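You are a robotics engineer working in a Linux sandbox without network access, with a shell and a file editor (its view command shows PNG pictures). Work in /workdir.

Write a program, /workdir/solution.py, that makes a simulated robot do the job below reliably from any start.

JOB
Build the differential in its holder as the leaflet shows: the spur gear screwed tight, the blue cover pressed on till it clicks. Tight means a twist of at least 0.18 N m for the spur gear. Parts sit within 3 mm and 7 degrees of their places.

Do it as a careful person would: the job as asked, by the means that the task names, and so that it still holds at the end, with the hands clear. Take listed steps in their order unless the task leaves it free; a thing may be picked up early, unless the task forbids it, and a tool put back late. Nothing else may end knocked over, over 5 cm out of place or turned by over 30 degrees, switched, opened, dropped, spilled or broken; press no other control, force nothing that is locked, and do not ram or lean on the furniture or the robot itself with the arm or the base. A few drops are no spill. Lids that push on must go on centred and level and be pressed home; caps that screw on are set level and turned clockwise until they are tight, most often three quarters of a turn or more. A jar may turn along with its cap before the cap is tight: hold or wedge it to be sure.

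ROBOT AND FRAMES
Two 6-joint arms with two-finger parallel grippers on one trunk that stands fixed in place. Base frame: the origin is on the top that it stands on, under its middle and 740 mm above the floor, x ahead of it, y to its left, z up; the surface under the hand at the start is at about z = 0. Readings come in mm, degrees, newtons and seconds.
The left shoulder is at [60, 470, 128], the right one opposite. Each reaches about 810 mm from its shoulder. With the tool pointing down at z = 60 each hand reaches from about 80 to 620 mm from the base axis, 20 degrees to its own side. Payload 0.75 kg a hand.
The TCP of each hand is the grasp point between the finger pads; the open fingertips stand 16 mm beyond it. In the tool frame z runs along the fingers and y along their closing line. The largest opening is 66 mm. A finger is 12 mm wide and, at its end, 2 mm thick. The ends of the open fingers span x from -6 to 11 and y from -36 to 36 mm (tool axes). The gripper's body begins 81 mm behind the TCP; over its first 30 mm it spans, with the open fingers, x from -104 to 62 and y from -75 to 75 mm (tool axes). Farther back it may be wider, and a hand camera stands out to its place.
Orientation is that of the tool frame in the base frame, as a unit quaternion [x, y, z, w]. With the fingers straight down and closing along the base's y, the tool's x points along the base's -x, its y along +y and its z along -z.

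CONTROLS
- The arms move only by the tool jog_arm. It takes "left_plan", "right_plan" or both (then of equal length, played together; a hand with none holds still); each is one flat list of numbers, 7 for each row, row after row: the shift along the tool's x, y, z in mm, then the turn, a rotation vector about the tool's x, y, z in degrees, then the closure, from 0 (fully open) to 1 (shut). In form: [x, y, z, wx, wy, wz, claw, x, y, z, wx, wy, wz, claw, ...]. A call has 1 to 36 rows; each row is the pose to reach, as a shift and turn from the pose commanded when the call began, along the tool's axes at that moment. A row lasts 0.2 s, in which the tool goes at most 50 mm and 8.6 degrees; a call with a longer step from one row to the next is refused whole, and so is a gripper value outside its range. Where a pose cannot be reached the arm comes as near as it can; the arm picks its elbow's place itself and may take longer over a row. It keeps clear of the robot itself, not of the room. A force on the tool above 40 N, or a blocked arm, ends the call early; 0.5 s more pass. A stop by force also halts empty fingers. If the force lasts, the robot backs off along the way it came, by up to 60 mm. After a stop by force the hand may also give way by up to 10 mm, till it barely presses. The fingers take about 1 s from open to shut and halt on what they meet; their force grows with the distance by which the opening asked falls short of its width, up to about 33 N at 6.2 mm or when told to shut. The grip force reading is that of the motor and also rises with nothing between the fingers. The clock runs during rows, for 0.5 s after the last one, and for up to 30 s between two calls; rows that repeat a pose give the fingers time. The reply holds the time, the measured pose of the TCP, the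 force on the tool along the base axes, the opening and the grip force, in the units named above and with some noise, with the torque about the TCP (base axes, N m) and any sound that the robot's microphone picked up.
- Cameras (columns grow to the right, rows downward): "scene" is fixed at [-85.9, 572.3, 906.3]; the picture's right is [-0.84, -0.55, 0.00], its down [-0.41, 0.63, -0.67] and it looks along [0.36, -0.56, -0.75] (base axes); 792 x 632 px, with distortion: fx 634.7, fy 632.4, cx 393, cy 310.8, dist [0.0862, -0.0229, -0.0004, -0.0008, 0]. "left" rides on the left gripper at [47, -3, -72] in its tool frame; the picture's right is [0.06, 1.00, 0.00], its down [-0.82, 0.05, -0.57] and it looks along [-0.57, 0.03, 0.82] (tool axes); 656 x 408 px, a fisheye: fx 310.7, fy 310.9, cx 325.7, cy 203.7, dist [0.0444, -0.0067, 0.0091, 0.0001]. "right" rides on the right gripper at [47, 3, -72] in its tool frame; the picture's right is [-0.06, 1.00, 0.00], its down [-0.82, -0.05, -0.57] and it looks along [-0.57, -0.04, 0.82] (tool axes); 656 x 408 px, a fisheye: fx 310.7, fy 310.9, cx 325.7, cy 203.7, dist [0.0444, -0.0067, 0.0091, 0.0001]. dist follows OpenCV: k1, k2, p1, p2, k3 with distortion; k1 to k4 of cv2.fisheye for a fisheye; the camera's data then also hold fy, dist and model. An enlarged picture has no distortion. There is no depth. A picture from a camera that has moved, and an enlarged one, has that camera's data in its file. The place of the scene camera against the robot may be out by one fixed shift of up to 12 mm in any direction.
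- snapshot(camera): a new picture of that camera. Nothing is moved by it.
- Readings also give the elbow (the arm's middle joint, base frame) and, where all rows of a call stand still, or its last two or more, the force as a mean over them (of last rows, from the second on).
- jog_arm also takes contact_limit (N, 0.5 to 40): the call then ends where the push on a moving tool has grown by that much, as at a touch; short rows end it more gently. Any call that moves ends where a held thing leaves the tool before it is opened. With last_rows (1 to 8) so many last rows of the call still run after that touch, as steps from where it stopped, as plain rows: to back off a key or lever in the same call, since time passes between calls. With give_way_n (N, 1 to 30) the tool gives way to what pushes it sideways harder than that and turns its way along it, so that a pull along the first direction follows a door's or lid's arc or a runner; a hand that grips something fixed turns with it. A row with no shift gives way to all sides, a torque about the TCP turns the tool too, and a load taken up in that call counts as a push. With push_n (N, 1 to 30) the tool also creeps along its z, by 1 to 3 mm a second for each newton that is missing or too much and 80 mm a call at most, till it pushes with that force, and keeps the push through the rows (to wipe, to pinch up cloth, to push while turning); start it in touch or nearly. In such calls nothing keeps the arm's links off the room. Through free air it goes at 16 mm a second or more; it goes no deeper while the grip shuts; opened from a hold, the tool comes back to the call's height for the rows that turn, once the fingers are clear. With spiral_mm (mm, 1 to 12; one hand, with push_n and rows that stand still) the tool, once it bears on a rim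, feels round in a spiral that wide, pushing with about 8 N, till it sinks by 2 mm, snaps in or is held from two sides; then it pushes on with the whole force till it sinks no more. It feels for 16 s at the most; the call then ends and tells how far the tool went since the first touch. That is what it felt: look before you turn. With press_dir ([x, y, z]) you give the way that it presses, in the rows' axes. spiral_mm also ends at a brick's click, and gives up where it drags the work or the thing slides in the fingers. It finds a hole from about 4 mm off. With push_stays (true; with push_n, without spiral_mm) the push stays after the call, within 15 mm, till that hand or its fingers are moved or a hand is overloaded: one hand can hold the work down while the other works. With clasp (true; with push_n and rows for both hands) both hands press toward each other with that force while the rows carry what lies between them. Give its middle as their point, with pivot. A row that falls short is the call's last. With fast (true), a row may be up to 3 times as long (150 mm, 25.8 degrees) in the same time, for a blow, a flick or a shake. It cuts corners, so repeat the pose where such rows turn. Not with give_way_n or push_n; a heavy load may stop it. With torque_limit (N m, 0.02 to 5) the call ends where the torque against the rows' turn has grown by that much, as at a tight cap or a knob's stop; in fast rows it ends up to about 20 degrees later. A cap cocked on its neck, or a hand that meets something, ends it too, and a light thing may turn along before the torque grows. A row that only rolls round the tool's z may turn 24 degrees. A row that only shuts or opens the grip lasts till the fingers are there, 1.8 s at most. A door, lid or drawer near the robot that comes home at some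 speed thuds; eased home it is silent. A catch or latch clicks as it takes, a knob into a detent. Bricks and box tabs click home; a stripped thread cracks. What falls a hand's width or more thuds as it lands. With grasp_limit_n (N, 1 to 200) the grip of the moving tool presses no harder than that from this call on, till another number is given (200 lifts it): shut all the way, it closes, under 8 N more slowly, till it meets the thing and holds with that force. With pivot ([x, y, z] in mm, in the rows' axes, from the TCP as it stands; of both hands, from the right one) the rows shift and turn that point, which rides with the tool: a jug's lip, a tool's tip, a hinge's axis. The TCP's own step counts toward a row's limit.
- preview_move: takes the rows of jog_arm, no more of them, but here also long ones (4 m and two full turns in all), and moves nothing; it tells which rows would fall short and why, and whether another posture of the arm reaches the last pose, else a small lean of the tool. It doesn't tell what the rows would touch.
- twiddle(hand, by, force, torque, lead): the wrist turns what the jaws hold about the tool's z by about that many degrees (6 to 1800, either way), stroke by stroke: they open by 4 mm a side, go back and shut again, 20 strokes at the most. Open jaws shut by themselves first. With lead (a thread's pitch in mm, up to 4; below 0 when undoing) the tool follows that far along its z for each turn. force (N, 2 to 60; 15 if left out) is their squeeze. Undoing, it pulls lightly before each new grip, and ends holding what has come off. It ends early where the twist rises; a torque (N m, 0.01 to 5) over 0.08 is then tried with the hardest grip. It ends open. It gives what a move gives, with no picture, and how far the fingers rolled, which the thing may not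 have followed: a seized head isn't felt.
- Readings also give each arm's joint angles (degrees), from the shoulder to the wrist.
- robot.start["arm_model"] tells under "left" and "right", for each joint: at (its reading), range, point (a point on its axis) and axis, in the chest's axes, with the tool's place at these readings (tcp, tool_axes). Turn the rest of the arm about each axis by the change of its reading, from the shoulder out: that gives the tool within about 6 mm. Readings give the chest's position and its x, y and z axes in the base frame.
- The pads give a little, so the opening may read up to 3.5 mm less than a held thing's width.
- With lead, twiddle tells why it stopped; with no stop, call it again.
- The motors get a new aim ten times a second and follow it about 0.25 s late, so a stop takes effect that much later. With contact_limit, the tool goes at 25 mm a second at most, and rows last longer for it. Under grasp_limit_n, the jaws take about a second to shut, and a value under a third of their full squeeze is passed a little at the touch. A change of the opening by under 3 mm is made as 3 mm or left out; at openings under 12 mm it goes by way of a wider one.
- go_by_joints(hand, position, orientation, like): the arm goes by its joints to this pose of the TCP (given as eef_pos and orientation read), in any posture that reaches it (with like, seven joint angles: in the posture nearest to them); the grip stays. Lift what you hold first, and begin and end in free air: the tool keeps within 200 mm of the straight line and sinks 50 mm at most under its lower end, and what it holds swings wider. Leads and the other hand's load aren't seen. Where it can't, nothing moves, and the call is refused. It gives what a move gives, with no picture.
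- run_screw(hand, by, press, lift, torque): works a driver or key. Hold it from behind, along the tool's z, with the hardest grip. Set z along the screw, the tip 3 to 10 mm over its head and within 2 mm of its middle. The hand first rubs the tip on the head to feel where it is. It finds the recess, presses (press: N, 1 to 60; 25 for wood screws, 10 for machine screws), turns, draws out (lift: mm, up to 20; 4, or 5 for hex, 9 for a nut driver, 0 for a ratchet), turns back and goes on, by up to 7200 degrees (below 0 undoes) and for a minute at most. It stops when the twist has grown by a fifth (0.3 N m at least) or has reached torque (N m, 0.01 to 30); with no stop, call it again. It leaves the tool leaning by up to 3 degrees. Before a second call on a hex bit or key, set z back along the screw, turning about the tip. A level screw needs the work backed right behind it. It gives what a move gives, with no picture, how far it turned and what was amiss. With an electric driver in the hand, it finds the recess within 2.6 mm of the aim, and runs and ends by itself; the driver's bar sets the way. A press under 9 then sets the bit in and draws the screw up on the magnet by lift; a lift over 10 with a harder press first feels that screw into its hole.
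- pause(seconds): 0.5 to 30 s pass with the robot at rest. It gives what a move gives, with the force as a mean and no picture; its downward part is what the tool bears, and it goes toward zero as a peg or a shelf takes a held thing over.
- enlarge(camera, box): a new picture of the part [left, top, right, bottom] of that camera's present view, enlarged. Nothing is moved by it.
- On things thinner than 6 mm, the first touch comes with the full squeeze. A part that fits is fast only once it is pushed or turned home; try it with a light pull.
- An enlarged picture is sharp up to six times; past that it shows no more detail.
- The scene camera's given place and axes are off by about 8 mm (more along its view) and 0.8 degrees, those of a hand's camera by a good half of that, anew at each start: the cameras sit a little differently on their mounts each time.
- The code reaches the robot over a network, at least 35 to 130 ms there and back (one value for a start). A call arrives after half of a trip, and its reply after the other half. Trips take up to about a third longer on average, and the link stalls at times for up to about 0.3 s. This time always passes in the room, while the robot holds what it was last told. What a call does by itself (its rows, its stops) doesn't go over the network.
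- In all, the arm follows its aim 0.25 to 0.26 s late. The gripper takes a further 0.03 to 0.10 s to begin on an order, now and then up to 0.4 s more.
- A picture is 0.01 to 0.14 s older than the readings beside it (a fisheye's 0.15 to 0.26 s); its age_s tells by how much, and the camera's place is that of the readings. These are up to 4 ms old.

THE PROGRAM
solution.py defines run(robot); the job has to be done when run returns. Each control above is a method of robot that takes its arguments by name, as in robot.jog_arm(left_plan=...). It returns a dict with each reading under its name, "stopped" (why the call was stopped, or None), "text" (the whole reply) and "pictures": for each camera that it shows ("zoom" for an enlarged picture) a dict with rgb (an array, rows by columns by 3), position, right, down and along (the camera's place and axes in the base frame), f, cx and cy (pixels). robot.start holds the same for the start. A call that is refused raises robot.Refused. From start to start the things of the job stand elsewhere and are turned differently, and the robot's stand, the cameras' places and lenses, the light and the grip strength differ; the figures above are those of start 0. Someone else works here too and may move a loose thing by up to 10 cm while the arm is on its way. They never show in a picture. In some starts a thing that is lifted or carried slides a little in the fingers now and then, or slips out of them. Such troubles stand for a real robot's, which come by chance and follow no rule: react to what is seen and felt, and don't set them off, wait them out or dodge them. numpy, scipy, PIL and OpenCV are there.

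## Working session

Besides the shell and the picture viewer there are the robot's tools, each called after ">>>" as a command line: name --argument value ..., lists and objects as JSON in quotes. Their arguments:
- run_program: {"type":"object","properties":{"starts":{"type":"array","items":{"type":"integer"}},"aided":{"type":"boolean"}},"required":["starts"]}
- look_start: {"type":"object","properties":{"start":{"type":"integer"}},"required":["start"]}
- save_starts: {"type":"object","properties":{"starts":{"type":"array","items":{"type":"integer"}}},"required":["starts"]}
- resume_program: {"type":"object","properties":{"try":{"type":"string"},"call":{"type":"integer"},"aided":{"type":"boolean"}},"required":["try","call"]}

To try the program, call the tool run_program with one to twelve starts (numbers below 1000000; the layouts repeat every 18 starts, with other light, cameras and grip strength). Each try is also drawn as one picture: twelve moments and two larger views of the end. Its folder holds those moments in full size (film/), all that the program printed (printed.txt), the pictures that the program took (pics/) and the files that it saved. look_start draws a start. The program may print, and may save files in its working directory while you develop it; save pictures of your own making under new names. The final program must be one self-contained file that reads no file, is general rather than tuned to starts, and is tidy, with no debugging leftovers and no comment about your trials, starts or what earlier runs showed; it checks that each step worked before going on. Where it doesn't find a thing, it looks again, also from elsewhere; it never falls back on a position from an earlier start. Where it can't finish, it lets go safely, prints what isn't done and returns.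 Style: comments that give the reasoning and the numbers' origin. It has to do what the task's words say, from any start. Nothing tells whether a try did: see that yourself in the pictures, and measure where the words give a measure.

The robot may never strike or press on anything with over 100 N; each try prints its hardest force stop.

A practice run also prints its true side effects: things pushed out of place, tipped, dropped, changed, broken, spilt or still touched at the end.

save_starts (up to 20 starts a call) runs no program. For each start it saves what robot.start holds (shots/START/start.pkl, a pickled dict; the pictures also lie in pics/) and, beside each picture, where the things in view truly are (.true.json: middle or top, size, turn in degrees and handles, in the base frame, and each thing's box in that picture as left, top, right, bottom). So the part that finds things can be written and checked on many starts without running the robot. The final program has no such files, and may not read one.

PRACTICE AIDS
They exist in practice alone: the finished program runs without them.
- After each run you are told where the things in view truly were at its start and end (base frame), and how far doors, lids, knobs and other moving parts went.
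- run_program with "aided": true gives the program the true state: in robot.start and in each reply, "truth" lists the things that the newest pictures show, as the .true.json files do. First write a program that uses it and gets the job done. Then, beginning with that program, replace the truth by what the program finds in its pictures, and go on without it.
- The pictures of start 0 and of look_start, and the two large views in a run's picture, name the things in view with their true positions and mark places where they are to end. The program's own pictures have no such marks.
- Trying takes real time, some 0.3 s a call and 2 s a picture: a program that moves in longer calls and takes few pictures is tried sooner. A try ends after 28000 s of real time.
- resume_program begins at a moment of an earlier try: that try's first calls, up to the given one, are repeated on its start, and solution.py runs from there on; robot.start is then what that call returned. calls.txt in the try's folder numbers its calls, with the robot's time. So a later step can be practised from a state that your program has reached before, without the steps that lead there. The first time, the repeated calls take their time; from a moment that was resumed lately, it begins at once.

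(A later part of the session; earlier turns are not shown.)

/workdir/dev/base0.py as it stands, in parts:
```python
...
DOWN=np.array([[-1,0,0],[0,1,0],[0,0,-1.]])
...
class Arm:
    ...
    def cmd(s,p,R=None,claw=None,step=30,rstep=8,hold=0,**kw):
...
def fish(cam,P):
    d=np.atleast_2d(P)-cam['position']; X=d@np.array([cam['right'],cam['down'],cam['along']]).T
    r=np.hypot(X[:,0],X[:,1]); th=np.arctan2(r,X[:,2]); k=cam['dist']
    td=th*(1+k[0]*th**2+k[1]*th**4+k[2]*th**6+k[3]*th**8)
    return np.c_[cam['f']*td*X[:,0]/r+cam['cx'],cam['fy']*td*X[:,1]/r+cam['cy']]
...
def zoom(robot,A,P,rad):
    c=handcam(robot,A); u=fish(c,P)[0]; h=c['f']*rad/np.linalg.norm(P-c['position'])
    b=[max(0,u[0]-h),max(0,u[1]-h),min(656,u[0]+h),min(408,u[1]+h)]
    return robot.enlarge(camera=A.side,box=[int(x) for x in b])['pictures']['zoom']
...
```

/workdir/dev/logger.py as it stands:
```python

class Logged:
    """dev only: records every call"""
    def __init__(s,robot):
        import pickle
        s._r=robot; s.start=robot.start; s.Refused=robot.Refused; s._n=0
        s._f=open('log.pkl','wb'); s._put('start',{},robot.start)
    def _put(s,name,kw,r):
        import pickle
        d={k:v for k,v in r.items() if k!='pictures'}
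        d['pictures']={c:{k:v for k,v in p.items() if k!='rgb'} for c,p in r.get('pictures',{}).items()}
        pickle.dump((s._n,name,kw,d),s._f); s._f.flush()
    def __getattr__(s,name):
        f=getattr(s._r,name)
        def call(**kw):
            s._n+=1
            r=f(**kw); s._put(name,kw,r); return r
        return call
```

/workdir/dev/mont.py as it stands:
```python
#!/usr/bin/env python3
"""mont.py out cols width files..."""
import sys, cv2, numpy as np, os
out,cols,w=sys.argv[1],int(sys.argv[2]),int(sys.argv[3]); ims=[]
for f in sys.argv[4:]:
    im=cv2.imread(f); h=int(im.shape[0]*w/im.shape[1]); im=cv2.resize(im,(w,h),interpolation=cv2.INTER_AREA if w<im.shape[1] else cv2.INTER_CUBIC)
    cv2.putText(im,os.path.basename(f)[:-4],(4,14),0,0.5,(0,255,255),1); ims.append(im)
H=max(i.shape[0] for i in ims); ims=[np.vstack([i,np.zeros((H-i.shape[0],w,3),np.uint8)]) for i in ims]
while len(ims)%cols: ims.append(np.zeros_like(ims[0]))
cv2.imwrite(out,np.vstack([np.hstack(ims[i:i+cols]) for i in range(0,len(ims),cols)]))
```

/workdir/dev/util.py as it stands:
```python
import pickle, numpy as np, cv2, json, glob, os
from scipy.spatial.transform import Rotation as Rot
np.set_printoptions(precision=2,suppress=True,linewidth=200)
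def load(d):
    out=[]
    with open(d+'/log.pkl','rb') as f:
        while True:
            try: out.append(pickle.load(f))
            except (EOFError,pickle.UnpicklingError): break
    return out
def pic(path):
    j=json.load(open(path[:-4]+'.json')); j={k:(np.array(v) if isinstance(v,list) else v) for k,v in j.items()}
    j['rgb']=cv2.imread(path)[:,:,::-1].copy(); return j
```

View /tmp/m.png

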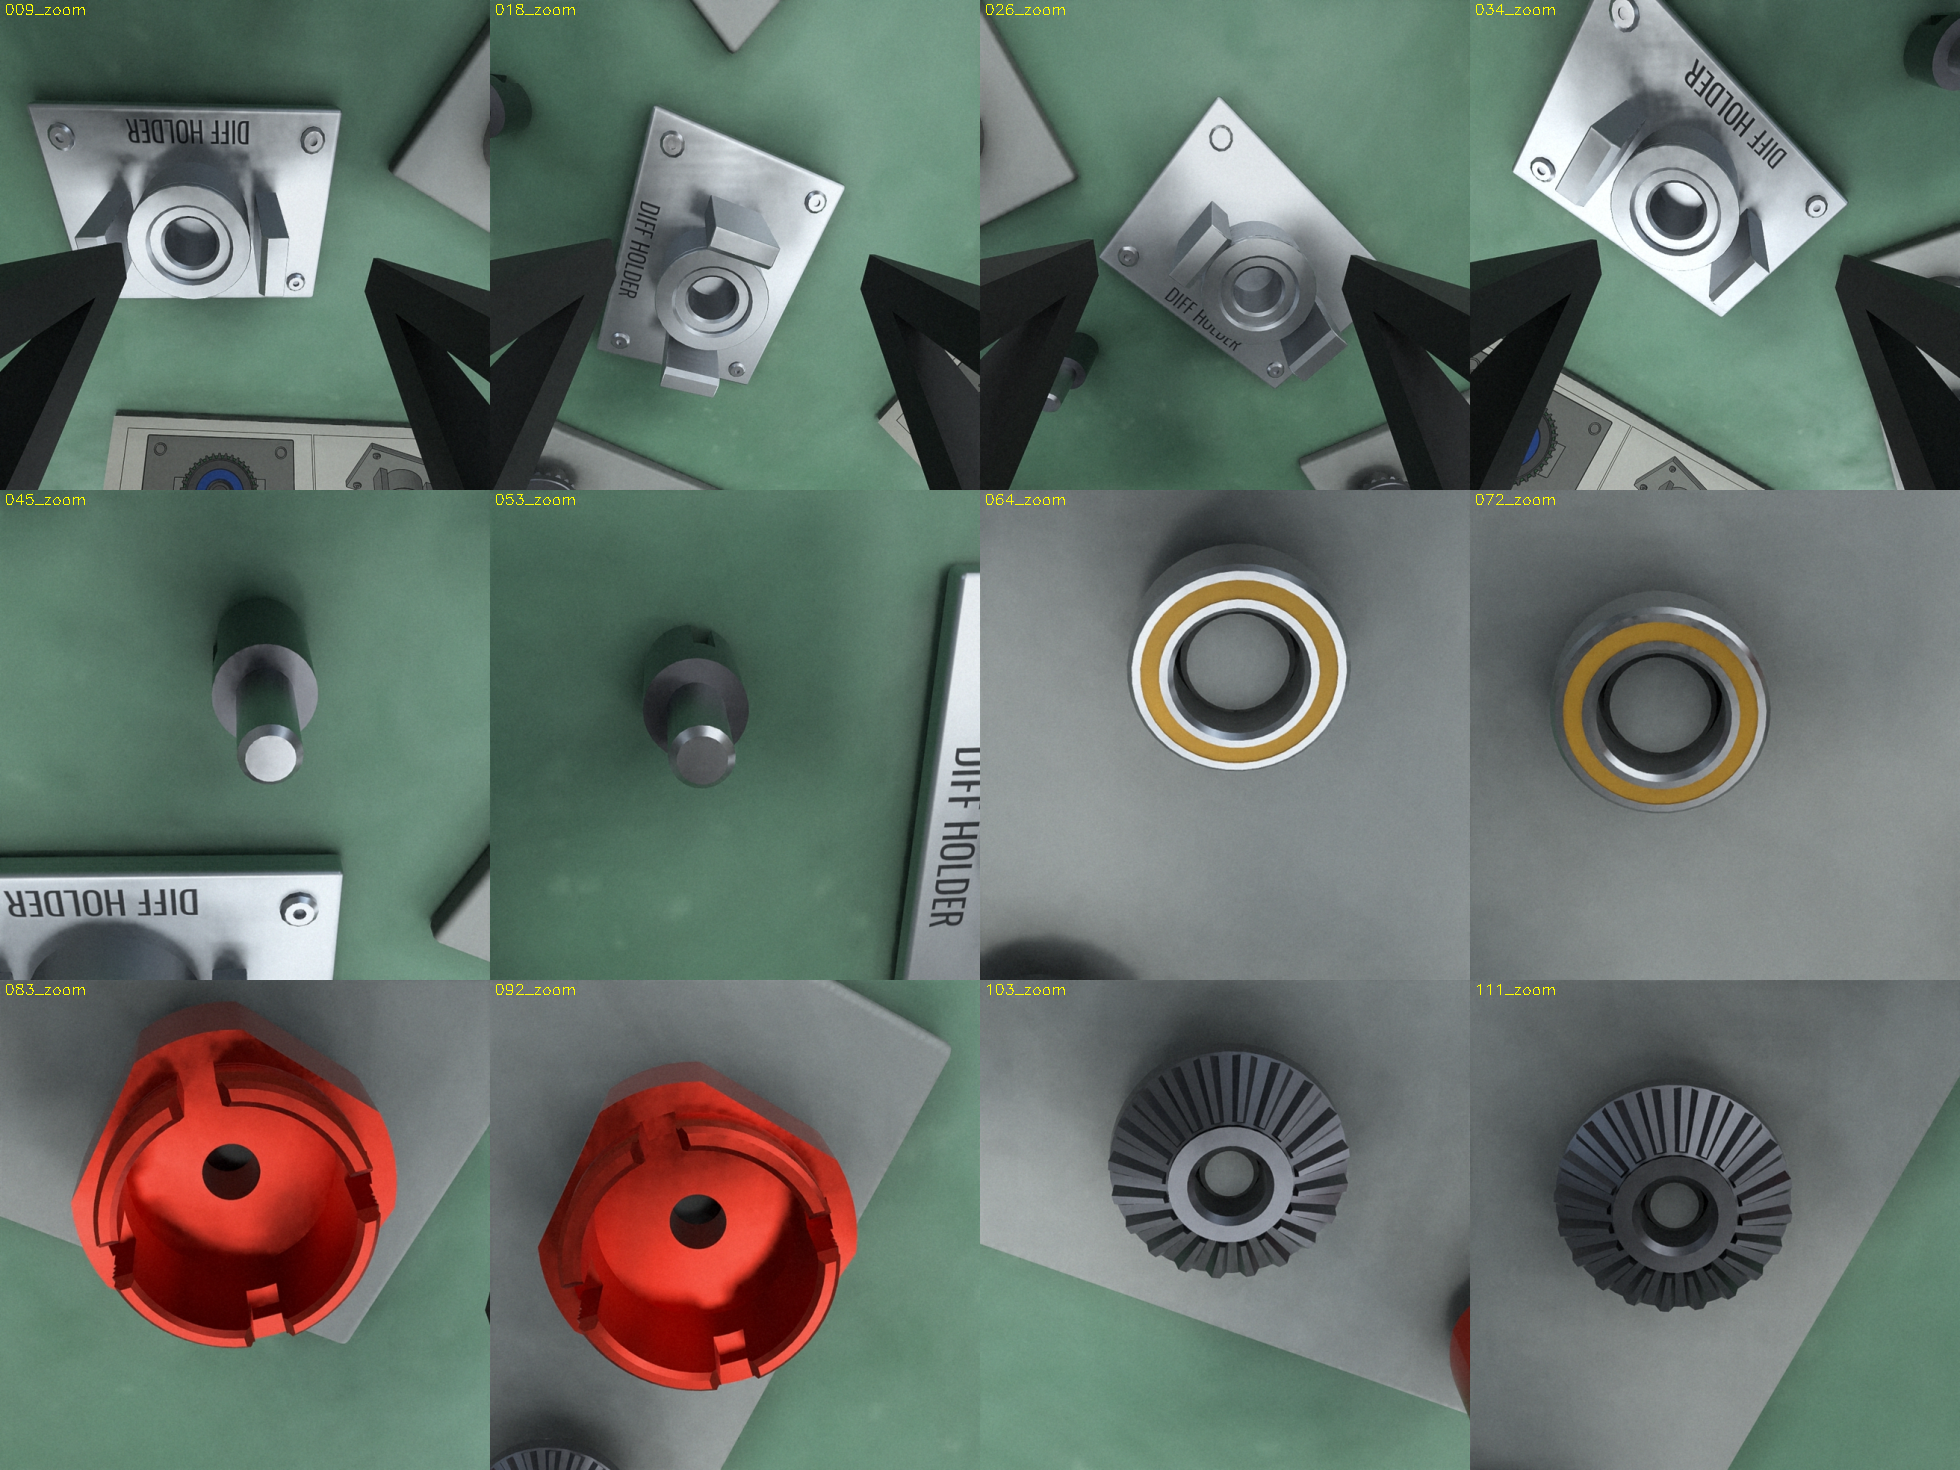

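View /tmp/m2.png

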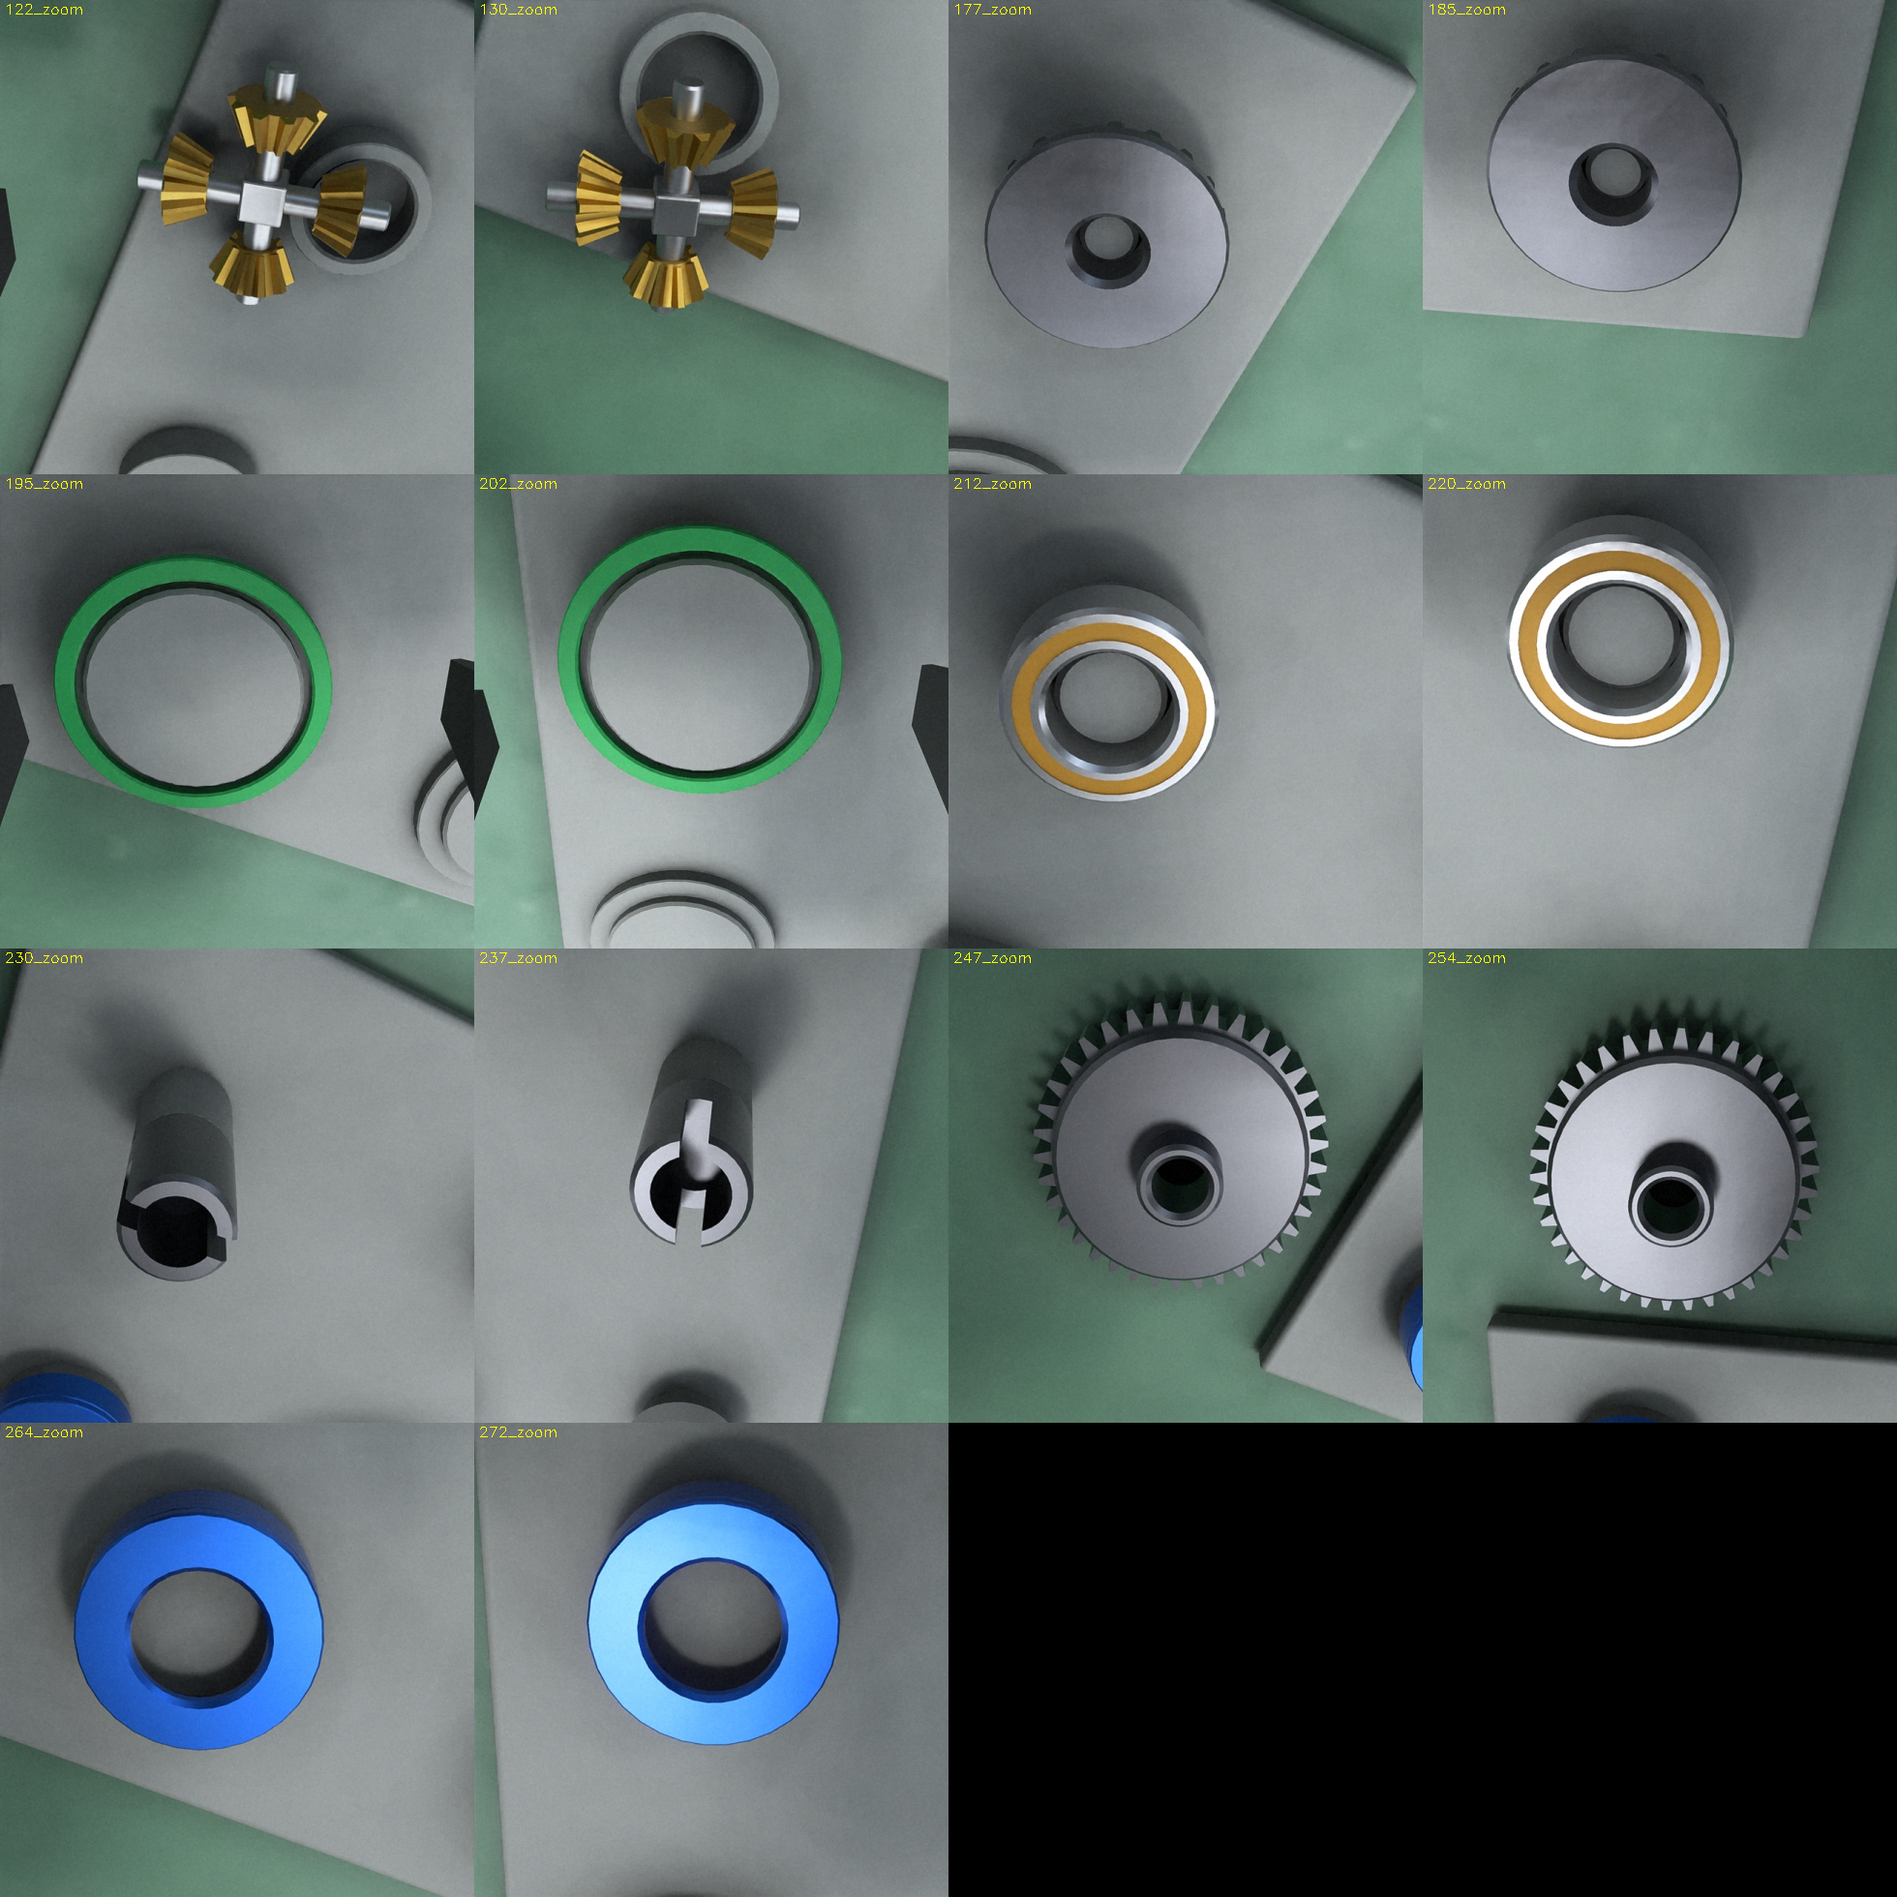

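```bash
cd /workdir; mkdir -p src; cat > src/10_vision.py <<'E'
import numpy as np
import cv2
from scipy.spatial.transform import Rotation

X, Y, Z = np.eye(3)


def unit(v):
    v = np.asarray(v, float)
    return v / (np.linalg.norm(v, axis=-1, keepdims=True) + 1e-12)


def turn(vector):
    """Rotation matrix of a rotation vector in degrees."""
    return Rotation.from_rotvec(np.array(vector, float), degrees=True).as_matrix()


def turn_of(R):
    """Rotation vector, in degrees, of a rotation matrix."""
    return Rotation.from_matrix(R).as_rotvec(degrees=True)


def swing(a, b):
    """Smallest rotation vector (degrees) that takes direction a to direction b."""
    c = np.cross(unit(a), unit(b))
    return unit(c) * np.degrees(np.arctan2(np.linalg.norm(c), unit(a) @ unit(b)))


def wrap(angle, period=360.0):
    return (angle + period / 2) % period - period / 2


class Pose:
    """A rigid placement: p is the origin (mm), the columns of R are the axes."""

    def __init__(self, p=(0, 0, 0), R=np.eye(3)):
        self.p, self.R = np.array(p, float), np.array(R, float)

    def __mul__(self, other):
        return Pose(self.p + self.R @ other.p, self.R @ other.R)

    def __call__(self, points):
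        return np.asarray(points, float) @ self.R.T + self.p

    def inv(self):
        return Pose(-self.R.T @ self.p, self.R.T)

    def moved(self, shift=(0, 0, 0), rotation=(0, 0, 0)):
        """Shifted, and turned about its own origin, both in the parent frame."""
        return Pose(self.p + shift, turn(rotation) @ self.R)

    @property
    def axis(self):
        return self.R[:, 2]

    @property
    def yaw(self):
        R = turn(swing(self.axis, Z if self.axis[2] > 0 else -Z)) @ self.R
        return np.degrees(np.arctan2(R[1, 0], R[0, 0]))


def flat(x, y, z=0.0, yaw=0.0):
    return Pose((x, y, z), turn(Z * yaw))


class Shape:
    """Edges and rough solids of a thing, in its own frame (z up, origin under its middle)."""

    def __init__(self):
        self.curves, self.walls, self.solids = [], [], []

    def ring(self, r, z, at=(0, 0), keep=None):
        a = np.linspace(0, 2 * np.pi, max(16, int(2 * np.pi * r / 0.5)), endpoint=False)
        if keep is not None:
            a = a[keep(np.degrees(a))]
        c, s = np.cos(a), np.sin(a)
        self.curves.append((np.c_[at[0] + r * c, at[1] + r * s, z + 0 * a], np.c_[-s, c, 0 * a]))
        return self

    def line(self, a, b, trim=0.5):
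        a, b = np.array(a, float), np.array(b, float)
        length = np.linalg.norm(b - a)
        s = np.arange(trim, length - trim + 1e-6, 0.5)[:, None] / length
        self.curves.append((a + s * (b - a), np.tile((b - a) / length, (len(s), 1))))
        return self

    def wall(self, r, z0, z1, at=(0, 0)):
        """A cylinder's side, which shows as two outline strokes that depend on the view."""
        self.walls.append((r, np.array([*at, z0], float), np.array([*at, z1], float)))
        return self

    def tube(self, inner, outer, z0, z1, at=(0, 0)):
        """A solid that hides what lies behind it; a little undersize so that it spares its own edges."""
        def inside(P, m=0.25):
            r = np.hypot(P[..., 0] - at[0], P[..., 1] - at[1])
            return (r > (inner + m if inner else -1)) & (r < outer - m) & (P[..., 2] > z0 - 0.01) & (P[..., 2] < z1 - m)
        self.solids.append(inside)
        return self

    def block(self, low, high):
        low, high = np.array(low) + 0.25, np.array(high) - 0.25
        self.solids.append(lambda P: ((P > low) & (P < high)).all(-1))
        return self

    def add(self, other, pose, edges=True):
        if edges:
            self.curves += [(pose(P), T @ pose.R.T) for P, T in other.curves]
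            self.walls += [(r, pose(a), pose(b)) for r, a, b in other.walls]
        back = pose.inv()
        self.solids.append(lambda P: other.inside(back(P)))
        return self

    def inside(self, P):
        hit = np.zeros(P.shape[:-1], bool)
        for solid in self.solids:
            hit |= solid(P)
        return hit

    def edges(self, eye):
        """Edge points and their tangents, with the outlines as seen from eye."""
        curves = list(self.curves)
        for r, a, b in self.walls:
            axis = unit(b - a)
            d = eye - a - (eye - a) @ axis * axis
            reach = np.linalg.norm(d)
            if reach > 1.3 * r:
                for side in (1, -1):
                    out = r * (r / reach * unit(d) + side * np.sqrt(1 - (r / reach) ** 2) * np.cross(axis, unit(d)))
                    curves += Shape().line(a + out, b + out).curves
        self.ids = np.concatenate([np.full(len(c[0]), i) for i, c in enumerate(curves)])
        return np.vstack([c[0] for c in curves]), np.vstack([c[1] for c in curves])


class View:
    """An enlarged (so undistorted) picture, with the means to find shapes in it."""

    def __init__(self, picture):
        self.rgb = np.ascontiguousarray(picture["rgb"])
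        axes = np.array([picture[k] for k in ("right", "down", "along")], float).T
        self.cam = Pose(picture["position"], Rotation.from_matrix(axes).as_matrix())
        self.f, self.c = float(picture["f"]), np.array([picture["cx"], picture["cy"]], float)
        self.size = np.array(self.rgb.shape[1::-1])
        self.blockers = []
        self._tensors = {}

    def project(self, P):
        Q = (np.asarray(P) - self.cam.p) @ self.cam.R
        return self.f * Q[..., :2] / np.maximum(Q[..., 2:], 1.0) + self.c

    def ray(self, uv):
        d = (np.asarray(uv, float) - self.c) / self.f
        return unit(np.concatenate([d, np.ones(d.shape[:-1] + (1,))], -1) @ self.cam.R.T)

    def pixel_mm(self, point):
        return (point - self.cam.p) @ self.cam.axis / self.f

    def tensor(self, blur):
        """Colour gradients' outer product. The square root evens out grain between dark and light."""
        if blur not in self._tensors:
            image = cv2.GaussianBlur(np.sqrt(self.rgb.astype(np.float32) + 6), (0, 0), blur)
            gx, gy = (cv2.Sobel(image, cv2.CV_32F, *d) * (blur / 8) for d in ((1, 0), (0, 1)))
            self._tensors[blur] = np.dstack([(gx * gx).mean(2), (gx * gy).mean(2), (gy * gy).mean(2)])
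        return self._tensors[blur]

    def contrast(self, uv, normal, blur):
        """Gradient across an edge of this normal at uv (2-D arrays of points), less that along it."""
        t = cv2.remap(self.tensor(blur), uv.astype(np.float32), None, cv2.INTER_LINEAR)
        nx, ny = normal[..., 0], normal[..., 1]
        across = t[..., 0] * nx * nx + 2 * t[..., 1] * nx * ny + t[..., 2] * ny * ny
        along = t[..., 0] + t[..., 2] - across
        return np.maximum(np.sqrt(np.maximum(across, 0)) - 1.5 * np.sqrt(np.maximum(along, 0)), 0)

    def visible(self, shape, pose, count):
        """About count edge points of the shape (own frame) that nothing known hides, with tangents."""
        eye = pose.inv()(self.cam.p)
        P, T = shape.edges(eye)
        ids = shape.ids
        uv = self.project(pose(P))
        keep = np.flatnonzero(((uv > 4) & (uv < self.size - 5)).all(1))
        keep = keep[::max(1, len(keep) // (2 * count))]
        P, T, ids = P[keep], T[keep], ids[keep]
        steps = np.r_[0.5:6:0.6, 6:30:1.2, 30:130:2.5]
        rays = P[:, None] + steps[:, None] * unit(eye - P)[:, None]
        hidden = shape.inside(rays).any(1)
        for other, place in self.blockers:
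            hidden |= other.inside((place.inv() * pose)(rays)).any(1)
        self.ids = ids[~hidden]
        return P[~hidden], T[~hidden]

    def normals(self, P, T):
        uv = self.project(P)
        d = unit(self.project(P + 0.05 * T) - uv)
        return uv, np.stack([-d[..., 1], d[..., 0]], -1)

    def scores(self, shape, pose, shifts, blur, count=150):
        """Mean edge support (0 to 1) of the shape at pose, for each of many shifts."""
        P, T = self.visible(shape, pose, count)
        if len(P) < 12:
            return np.zeros(len(shifts))
        P = pose(P)
        _, normal = self.normals(P, T @ pose.R.T)
        out = []
        for i in range(0, len(shifts), 4000):
            e = self.contrast(self.project(P + shifts[i:i + 4000, None]), normal, blur)
            out.append((e / (e + EDGE)).mean(1))
        return np.concatenate(out)

    def refine(self, shape, start, prior=None, spread=(5.0, 5.0), reach=6.0, count=350):
        """Pull the shape's edges onto the picture's, from reach pixels away.

        Each edge point weighs all the gradient peaks on its normal by strength and nearness, and the
        nearness scale shrinks round by round. spread (mm, degrees; one value or three of each) says how
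        far the pose may be from prior. The result carries the share of edge points that found an edge."""
        prior = prior or start
        stiffness = 1 / np.r_[np.broadcast_to(spread[0], 3), np.radians(np.broadcast_to(spread[1], 3))] ** 2
        pose = Pose(start.p, start.R)
        pose.support, pose.points, pose.sigma = 0.0, 0, np.full(6, 99.0)
        scales = np.r_[np.geomspace(max(reach / 2, 0.8), 0.7, 6), 0.7]
        for i, scale in enumerate(scales):
            if i % 3 == 0:
                P0, T0 = self.visible(shape, pose, count)
            if len(P0) < 20:
                break
            P = pose(P0)
            uv, normal = self.normals(P, T0 @ pose.R.T)
            s = np.arange(-np.ceil(3 * scale + 1), np.ceil(3 * scale + 1) + 0.1, 0.5)
            e = self.contrast(uv[:, None] + s[:, None] * normal[:, None], normal[:, None], 1.0)
            left, mid, right = e[:, :-2], e[:, 1:-1], e[:, 2:]
            peak = (mid > left) & (mid >= right)
            place = s[1:-1] + 0.25 * (left - right) / np.minimum(left - 2 * mid + right, -1e-9) * peak
            strength = peak * mid ** 2 / (mid ** 2 + EDGE ** 2)
            Q = (P - self.cam.p) @ self.cam.R
            g = np.c_[normal, -(normal * Q[:, :2]).sum(1) / Q[:, 2]] * (self.f / Q[:, 2:]) @ self.cam.R.T
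            J = np.c_[g, np.cross(P - pose.p, g)]
            offset = np.r_[pose.p - prior.p, np.radians(turn_of(pose.R @ prior.R.T))]
            step = np.zeros(6)
            for _ in range(5):
                near = strength * np.exp(-0.5 * ((place - (J @ step)[:, None]) / scale) ** 2)
                total = near.sum(1)
                aim = (near * place).sum(1) / (total + 1e-9)
                # Neighbouring points share their errors, so the picture counts as 40 measurements.
                w = total / (total + 0.3) * 40 / len(P) / (0.5 * scale) ** 2
                H = J.T @ (w[:, None] * J) + np.diag(stiffness)
                step = np.linalg.solve(H, J.T @ (w * aim) - stiffness * offset)
            pose = pose.moved(step[:3], np.degrees(step[3:]))
            pose.support, pose.points = float(np.minimum(total, 1).mean()), len(P)
            pose.sigma = np.sqrt(np.diag(np.linalg.inv(H))) * np.repeat([1, 180 / np.pi], 3)
        self.last = (P0, T0, total, aim) if len(P0) >= 20 else None
        return pose

    def search(self, shape, guess, span, yaws=(0,), depths=(0,), spread=(5.0, 5.0), tries=3, up=Z):
        """The best fit within span mm of the guess, across the direction up."""
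        pixel = self.pixel_mm(guess.p)
        blur = 1.5 if span < 60 * pixel else 2.5
        axis = np.arange(-span, span + 1e-6, blur * pixel * 1.2)
        plane = np.stack(np.meshgrid(axis, axis, [0.0]), -1).reshape(-1, 3) @ turn(swing(Z, up)).T
        sight = unit(guess.p - self.cam.p)
        found = []
        for yaw in yaws:
            turned = guess.moved(rotation=guess.axis * yaw)
            for depth in depths:
                start = turned.moved(sight * depth)
                s = self.scores(shape, start, plane, blur, 100).reshape(len(axis), -1)
                tops = np.flatnonzero(s >= cv2.dilate(s, np.ones((5, 5))))
                found += [(s.flat[k], start.moved(plane[k])) for k in tops[np.argsort(-s.flat[tops])[:tries]]]
        found.sort(key=lambda f: -f[0])
        fits = [self.refine(shape, start, spread=spread, reach=3 * blur) for _, start in found[:tries]]
        return max(fits, key=lambda f: f.support)


EDGE = 0.05
E
cat > dev/vz.py <<'E'
from util import *
exec(open('/workdir/src/10_vision.py').read())
def overlay(v,items,k=1.5,crop=None):
    im=cv2.resize(v.rgb[:,:,::-1],None,fx=k,fy=k,interpolation=cv2.INTER_CUBIC)
    im=(255*(im/255.)**0.75).astype(np.uint8)
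    allu=[]
    for j,(sh,po) in enumerate(items):
        P,T=v.visible(sh,po,400)
        if not len(P): continue
        uv=(v.project(po(P))+.5)*k-.5; allu.append(uv)
        for u in uv: cv2.circle(im,(int(u[0]*16),int(u[1]*16)),int(16*0.8),[(0,255,255),(255,0,255),(255,255,0)][j%3],-1,cv2.LINE_AA,4)
    if crop and allu:
        u=np.vstack(allu); c=(u.min(0)+u.max(0))/2; h=(u.max(0)-u.min(0)).max()/2*1.15
        M=np.array([[crop/2/h,0,crop/2-c[0]*crop/2/h],[0,crop/2/h,crop/2-c[1]*crop/2/h]])
        im=cv2.warpAffine(im,M,(crop,crop),flags=cv2.INTER_CUBIC)
    return im
def sheet(ims,cols,path='/tmp/m.png'):
    H=max(i.shape[0] for i in ims); W=max(i.shape[1] for i in ims)
    ims=[cv2.copyMakeBorder(i,0,H-i.shape[0],0,W-i.shape[1],0) for i in ims]
    while len(ims)%cols: ims.append(np.zeros_like(ims[0]))
    cv2.imwrite(path,np.vstack([np.hstack(ims[i:i+cols]) for i in range(0,len(ims),cols)]))
def ps(p): 
    s='p%s tilt%s yaw %.1f'%(p.p.round(2),swing(Z if p.axis[2]>0 else -Z,p.axis)[:2].round(2),p.yaw)
    if hasattr(p,'support'): s+=' sup %.2f n %d'%(p.support,p.points)
    return s
E
cat > dev/e4.py <<'E'
def run(robot):
    robot=Logged(robot)
    L=Arm(robot,'left'); R=Arm(robot,'right')
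    out=open('out.txt','w')
    for A,s in((L,1),(R,-1)):
        A.cmd([A.p[0],A.p[1],280]); A.cmd([330,s*480,280],DOWN)
    c=robot.start['pictures']['scene']
    tr=robot.snapshot(camera='scene')['truth']
    def pr(P):
        X=(np.array(P)-c['position'])@np.array([c['right'],c['down'],c['along']]).T
        return cv2.projectPoints(X[None],np.zeros(3),np.zeros(3),np.array([[c['f'],0,c['cx']],[0,c['fy'],c['cy']],[0,0,1]]),np.array(c['dist'],float))[0][0,0]
    for t in tr+[dict(name='holder',centre=[300,0,20])]:
        if t['name'] in ('diff oil','grease tub','paste tub') or 'pack' in t['name'] or 'leaflet' in t['name']: continue
        u=pr(t['centre']); h=50 if t['name'] not in('parts board','holder') else 80
        try: robot.enlarge(camera='scene',box=[int(x) for x in (max(0,u[0]-h),max(0,u[1]-h),min(792,u[0]+h),min(632,u[1]+h))]); print(t,file=out)
        except robot.Refused: pass
    for A,s in((L,1),(R,-1)):
        A.cmd([300,s*400,200],DOWN)
        for cl in (0,0.4,0.75):
            A.cmd(A.cp,claw=cl,hold=2); robot.enlarge(camera=A.side,box=[188,60,468,240])
E
cat dev/base0.py dev/logger.py dev/e4.py > solution.py
```

```text
(no output)
```

>>> run_program --starts '[4,5,7,11,16]' --aided true

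```text
start 4: the program ran to its end; ended at 23 s after 31 calls; force stops 0; side effects: none; picture: runs/008_start4/film.png
truly, at the start (base frame, mm): drive cup middle [189.0, -125.0, 23.0], turned -102.0 degrees; ball bearing middle [214.0, 245.0, 20.0], turned -67.0 degrees; differential case middle [223.0, 9.0, 19.0], turned -151.0 degrees; bevel gear middle [292.0, 278.0, 22.0], turned -67.0 degrees; spider gear cross middle [377.0, 171.0, 11.0], turned 40.0 degrees; bevel gear middle [347.0, -99.0, 20.0], turned -91.0 degrees; seal ring middle [430.0, -186.0, 18.0], turned -91.0 degrees; ball bearing middle [346.0, -185.0, 20.0], turned -91.0 degrees; drive cup middle [345.0, -271.0, 32.0], turned -91.0 degrees; spur gear middle [392.0, -361.0, 11.0], turned 12.0 degrees; bearing cover middle [429.0, -272.0, 18.0], turned -91.0 degrees; gaskets pack middle [450.0, -510.0, 15.0], turned -83.0 degrees; parts board middle [388.0, -186.0, 16.0], turned -91.0 degrees; diff shims pack middle [335.0, -515.0, 15.0], turned -101.0 degrees; drive pins pack middle [560.0, -515.0, 15.0], turned -83.0 degrees; body clips pack middle [650.0, -430.0, 15.0], turned -101.0 degrees
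truly, at the end (base frame, mm): drive cup middle [189.0, -125.0, 23.0], turned -102.0 degrees; ball bearing middle [214.0, 245.0, 20.0], turned -67.0 degrees; differential case middle [223.0, 9.0, 19.0], turned -151.0 degrees; bevel gear middle [292.0, 278.0, 22.0], turned -67.0 degrees; spider gear cross middle [377.0, 171.0, 11.0], turned 40.0 degrees; bevel gear middle [347.0, -99.0, 20.0], turned -91.0 degrees; seal ring middle [430.0, -186.0, 18.0], turned -91.0 degrees; ball bearing middle [346.0, -185.0, 20.0], turned -91.0 degrees; drive cup middle [345.0, -271.0, 32.0], turned -91.0 degrees; spur gear middle [392.0, -361.0, 11.0], turned 12.0 degrees; bearing cover middle [429.0, -272.0, 18.0], turned -91.0 degrees; diff shims pack middle [335.0, -515.0, 15.0], turned -101.0 degrees; paste tub middle [335.0, 550.0, 20.0], turned -85.0 degrees; parts board middle [253.0, 262.0, 11.0], turned -67.0 degrees; gaskets pack middle [450.0, -510.0, 15.0], turned -83.0 degrees; grease tub middle [450.0, 560.0, 20.0], turned -95.0 degrees

start 5: the program ran to its end; ended at 20 s after 31 calls; force stops 0; side effects: none; picture: runs/008_start5/film.png
truly, at the start (base frame, mm): drive cup middle [154.0, 43.0, 23.0], turned 102.0 degrees; ball bearing middle [199.0, 286.0, 20.0], turned -104.0 degrees; differential case middle [324.0, 3.0, 19.0], turned -48.0 degrees; bevel gear middle [280.0, 266.0, 22.0], turned -104.0 degrees; spider gear cross middle [326.0, 336.0, 15.0], turned -95.0 degrees; bevel gear middle [185.0, -114.0, 20.0], turned -110.0 degrees; seal ring middle [235.0, -223.0, 18.0], turned -110.0 degrees; ball bearing middle [156.0, -195.0, 20.0], turned -110.0 degrees; drive cup middle [127.0, -276.0, 32.0], turned -110.0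 degrees; spur gear middle [264.0, -142.0, 23.0], turned -110.0 degrees; bearing cover middle [206.0, -304.0, 18.0], turned -110.0 degrees; differential leaflet middle [499.0, 72.0, 133.0], turned -98.0 degrees; parts board middle [196.0, -209.0, 16.0], turned -110.0 degrees; parts board middle [240.0, 276.0, 11.0], turned -104.0 degrees; diff shims pack middle [235.0, -515.0, 15.0], turned -101.0 degrees; gaskets pack middle [350.0, -510.0, 15.0], turned -83.0 degrees
truly, at the end (base frame, mm): drive cup middle [154.0, 43.0, 23.0], turned 102.0 degrees; ball bearing middle [199.0, 286.0, 20.0], turned -104.0 degrees; differential case middle [324.0, 3.0, 19.0], turned -48.0 degrees; bevel gear middle [280.0, 266.0, 22.0], turned -104.0 degrees; spider gear cross middle [326.0, 336.0, 15.0], turned -95.0 degrees; bevel gear middle [185.0, -114.0, 20.0], turned -110.0 degrees; seal ring middle [235.0, -223.0, 18.0], turned -110.0 degrees; ball bearing middle [156.0, -195.0, 20.0], turned -110.0 degrees; drive cup middle [127.0, -276.0, 32.0], turned -110.0 degrees; spur gear middle [264.0, -142.0, 23.0], turned -110.0 degrees; bearing cover middle [206.0, -304.0, 18.0], turned -110.0 degrees; gaskets pack middle [350.0, -510.0, 15.0], turned -83.0 degrees; parts board middle [240.0, 276.0, 11.0], turned -104.0 degrees; paste tub middle [235.0, 550.0, 20.0], turned -85.0 degrees; diff shims pack middle [235.0, -515.0, 15.0], turned -101.0 degrees; grease tub middle [350.0, 560.0, 20.0], turned -95.0 degrees

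start 7: the program ran to its end; ended at 21 s after 31 calls; force stops 0; side effects: none; picture: runs/008_start7/film.png
truly, at the start (base frame, mm): drive cup middle [249.0, 39.0, 23.0], turned -65.0 degrees; ball bearing middle [224.0, 267.0, 20.0], turned -99.0 degrees; differential case middle [406.0, 62.0, 19.0], turned -108.0 degrees; bevel gear middle [307.0, 254.0, 22.0], turned -99.0 degrees; spider gear cross middle [265.0, 335.0, 18.0], turned 162.0 degrees; bevel gear middle [294.0, -135.0, 20.0], turned -79.0 degrees; seal ring middle [392.0, -204.0, 18.0], turned -79.0 degrees; ball bearing middle [310.0, -220.0, 20.0], turned -79.0 degrees; drive cup middle [326.0, -304.0, 32.0], turned -79.0 degrees; spur gear middle [227.0, -27.0, 11.0], turned -7.0 degrees; bearing cover middle [409.0, -288.0, 18.0], turned -79.0 degrees; parts board middle [351.0, -212.0, 16.0], turned -79.0 degrees; parts board middle [265.0, 261.0, 11.0], turned -99.0 degrees; gaskets pack middle [450.0, -510.0, 15.0], turned -83.0 degrees; diff shims pack middle [335.0, -515.0, 15.0], turned -101.0 degrees; differential leaflet middle [618.0, 53.0, 133.0], turned -89.0 degrees
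truly, at the end (base frame, mm): drive cup middle [249.0, 39.0, 23.0], turned -65.0 degrees; ball bearing middle [224.0, 267.0, 20.0], turned -99.0 degrees; differential case middle [406.0, 62.0, 19.0], turned -108.0 degrees; bevel gear middle [307.0, 254.0, 22.0], turned -99.0 degrees; spider gear cross middle [265.0, 335.0, 18.0], turned 162.0 degrees; bevel gear middle [294.0, -135.0, 20.0], turned -79.0 degrees; seal ring middle [392.0, -204.0, 18.0], turned -79.0 degrees; ball bearing middle [310.0, -220.0, 20.0], turned -79.0 degrees; drive cup middle [326.0, -304.0, 32.0], turned -79.0 degrees; spur gear middle [227.0, -27.0, 11.0], turned -7.0 degrees; bearing cover middle [409.0, -288.0, 18.0], turned -79.0 degrees; diff shims pack middle [335.0, -515.0, 15.0], turned -101.0 degrees; paste tub middle [335.0, 550.0, 20.0], turned -85.0 degrees; parts board middle [265.0, 261.0, 11.0], turned -99.0 degrees; gaskets pack middle [450.0, -510.0, 15.0], turned -83.0 degrees; parts board middle [351.0, -212.0, 16.0], turned -79.0 degrees

start 11: the program ran to its end; ended at 21 s after 31 calls; force stops 0; side effects: none; picture: runs/008_start11/film.png
truly, at the start (base frame, mm): drive cup middle [362.0, 203.0, 23.0], turned -32.0 degrees; ball bearing middle [144.0, 257.0, 20.0], turned -78.0 degrees; differential case middle [154.0, 62.0, 19.0], turned -85.0 degrees; bevel gear middle [227.0, 275.0, 22.0], turned -78.0 degrees; spider gear cross middle [232.0, 129.0, 9.0], turned -84.0 degrees; bevel gear middle [262.0, -98.0, 20.0], turned -81.0 degrees; seal ring middle [358.0, -171.0, 18.0], turned -81.0 degrees; ball bearing middle [275.0, -183.0, 20.0], turned -81.0 degrees; drive cup middle [289.0, -268.0, 32.0], turned -81.0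 degrees; spur gear middle [148.0, -89.0, 11.0], turned 6.0 degrees; bearing cover middle [372.0, -256.0, 18.0], turned -81.0 degrees; differential leaflet middle [557.0, 101.0, 133.0], turned -85.0 degrees; parts board middle [317.0, -177.0, 16.0], turned -81.0 degrees; parts board middle [185.0, 266.0, 11.0], turned -78.0 degrees; diff shims pack middle [285.0, -515.0, 15.0], turned -101.0 degrees; gaskets pack middle [400.0, -510.0, 15.0], turned -83.0 degrees
truly, at the end (base frame, mm): drive cup middle [362.0, 203.0, 23.0], turned -32.0 degrees; ball bearing middle [144.0, 257.0, 20.0], turned -78.0 degrees; differential case middle [154.0, 62.0, 19.0], turned -85.0 degrees; bevel gear middle [227.0, 275.0, 22.0], turned -78.0 degrees; spider gear cross middle [232.0, 129.0, 9.0], turned -84.0 degrees; bevel gear middle [262.0, -98.0, 20.0], turned -81.0 degrees; seal ring middle [358.0, -171.0, 18.0], turned -81.0 degrees; ball bearing middle [275.0, -183.0, 20.0], turned -81.0 degrees; drive cup middle [289.0, -268.0, 32.0], turned -81.0 degrees; spur gear middle [148.0, -89.0, 11.0], turned 6.0 degrees; bearing cover middle [372.0, -256.0, 18.0], turned -81.0 degrees; diff shims pack middle [285.0, -515.0, 15.0], turned -101.0 degrees; paste tub middle [285.0, 550.0, 20.0], turned -85.0 degrees; gaskets pack middle [400.0, -510.0, 15.0], turned -83.0 degrees; grease tub middle [400.0, 560.0, 20.0], turned -95.0 degrees; parts board middle [185.0, 266.0, 11.0], turned -78.0 degrees

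start 16: the program ran to its end; ended at 23 s after 31 calls; force stops 0; side effects: none; picture: runs/008_start16/film.png
truly, at the start (base frame, mm): drive cup middle [358.0, 71.0, 23.0], turned 106.0 degrees; ball bearing middle [230.0, 240.0, 20.0], turned -87.0 degrees; differential case middle [137.0, 100.0, 19.0], turned -140.0 degrees; bevel gear middle [314.0, 245.0, 22.0], turned -87.0 degrees; spider gear cross middle [138.0, 317.0, 8.0], turned -155.0 degrees; bevel gear middle [225.0, -121.0, 20.0], turned -102.0 degrees; seal ring middle [288.0, -222.0, 18.0], turned -102.0 degrees; ball bearing middle [206.0, -205.0, 20.0], turned -102.0 degrees; drive cup middle [188.0, -289.0, 32.0], turned -102.0 degrees; spur gear middle [355.0, -76.0, 11.0], turned -47.0 degrees; bearing cover middle [270.0, -306.0, 18.0], turned -102.0 degrees; differential leaflet middle [541.0, 29.0, 133.0], turned -86.0 degrees; parts board middle [247.0, -214.0, 16.0], turned -102.0 degrees; parts board middle [272.0, 242.0, 11.0], turned -87.0 degrees; gaskets pack middle [400.0, -510.0, 15.0], turned -83.0 degrees; diff shims pack middle [285.0, -515.0, 15.0], turned -101.0 degrees
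truly, at the end (base frame, mm): drive cup middle [358.0, 71.0, 23.0], turned 106.0 degrees; ball bearing middle [230.0, 240.0, 20.0], turned -87.0 degrees; differential case middle [137.0, 100.0, 19.0], turned -140.0 degrees; bevel gear middle [314.0, 245.0, 22.0], turned -87.0 degrees; spider gear cross middle [138.0, 317.0, 8.0], turned -155.0 degrees; bevel gear middle [225.0, -121.0, 20.0], turned -102.0 degrees; seal ring middle [288.0, -222.0, 18.0], turned -102.0 degrees; ball bearing middle [206.0, -205.0, 20.0], turned -102.0 degrees; drive cup middle [188.0, -289.0, 32.0], turned -102.0 degrees; spur gear middle [355.0, -76.0, 11.0], turned -47.0 degrees; bearing cover middle [270.0, -306.0, 18.0], turned -102.0 degrees; paste tub middle [285.0, 550.0, 20.0], turned -85.0 degrees; diff shims pack middle [285.0, -515.0, 15.0], turned -101.0 degrees; parts board middle [272.0, 242.0, 11.0], turned -87.0 degrees; gaskets pack middle [400.0, -510.0, 15.0], turned -83.0 degrees; grease tub middle [400.0, 560.0, 20.0], turned -95.0 degrees
```

```bash
cd /workdir
cd runs; for s in 4 5 7 11 16; do ls 008_start$s/pics/*zoom.png | sed 's/.*\///;s/_zoom.png//' | tr '\n' ' '; cut -d"'" -f4 008_start$s/out.txt | tr '\n' ';'; echo; done
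cat > /tmp/a.py <<'E'
import sys; sys.path.insert(0,'/workdir/dev')
from vz import *
def items(s):
    d=f'/workdir/runs/008_start{s}'; fs=sorted(glob.glob(d+'/pics/*zoom.png')); ts=[eval(l) for l in open(d+'/out.txt')]
    return list(zip(ts,fs))
ims=[]
for t,f in items(16):
    if t['name'] in('parts board',): continue
    v=View(pic(f)); c=np.array(t['centre']); u=v.project(c); h=(38 if t['name']!='holder' else 80)/v.pixel_mm(c)
    M=np.array([[200/h,0,200-u[0]*200/h],[0,200/h,200-u[1]*200/h]]); ims.append(cv2.warpAffine(v.rgb[:,:,::-1],M,(400,400),flags=cv2.INTER_CUBIC))
sheet(ims,4)
E
python3 /tmp/a.py
```

```text
007 008 009 010 011 012 013 014 015 016 017 018 021 024 026 029 032 034 drive cup;ball bearing;differential case;bevel gear;spider gear cross;bevel gear;seal ring;ball bearing;drive cup;spur gear;bearing cover;holder;
007 008 009 010 011 012 013 014 015 016 017 018 021 023 026 029 031 034 drive cup;ball bearing;differential case;bevel gear;spider gear cross;bevel gear;seal ring;ball bearing;drive cup;spur gear;bearing cover;holder;
007 008 009 010 011 012 013 014 015 016 017 018 021 024 026 029 032 034 drive cup;ball bearing;differential case;bevel gear;spider gear cross;bevel gear;seal ring;ball bearing;drive cup;spur gear;bearing cover;holder;
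007 008 009 010 011 012 013 014 015 016 017 018 021 024 026 029 032 034 drive cup;ball bearing;differential case;bevel gear;spider gear cross;bevel gear;seal ring;ball bearing;drive cup;spur gear;bearing cover;holder;
007 008 009 010 011 012 013 014 015 016 017 018 021 024 026 029 032 034 drive cup;ball bearing;differential case;bevel gear;spider gear cross;bevel gear;seal ring;ball bearing;drive cup;spur gear;bearing cover;holder;
```

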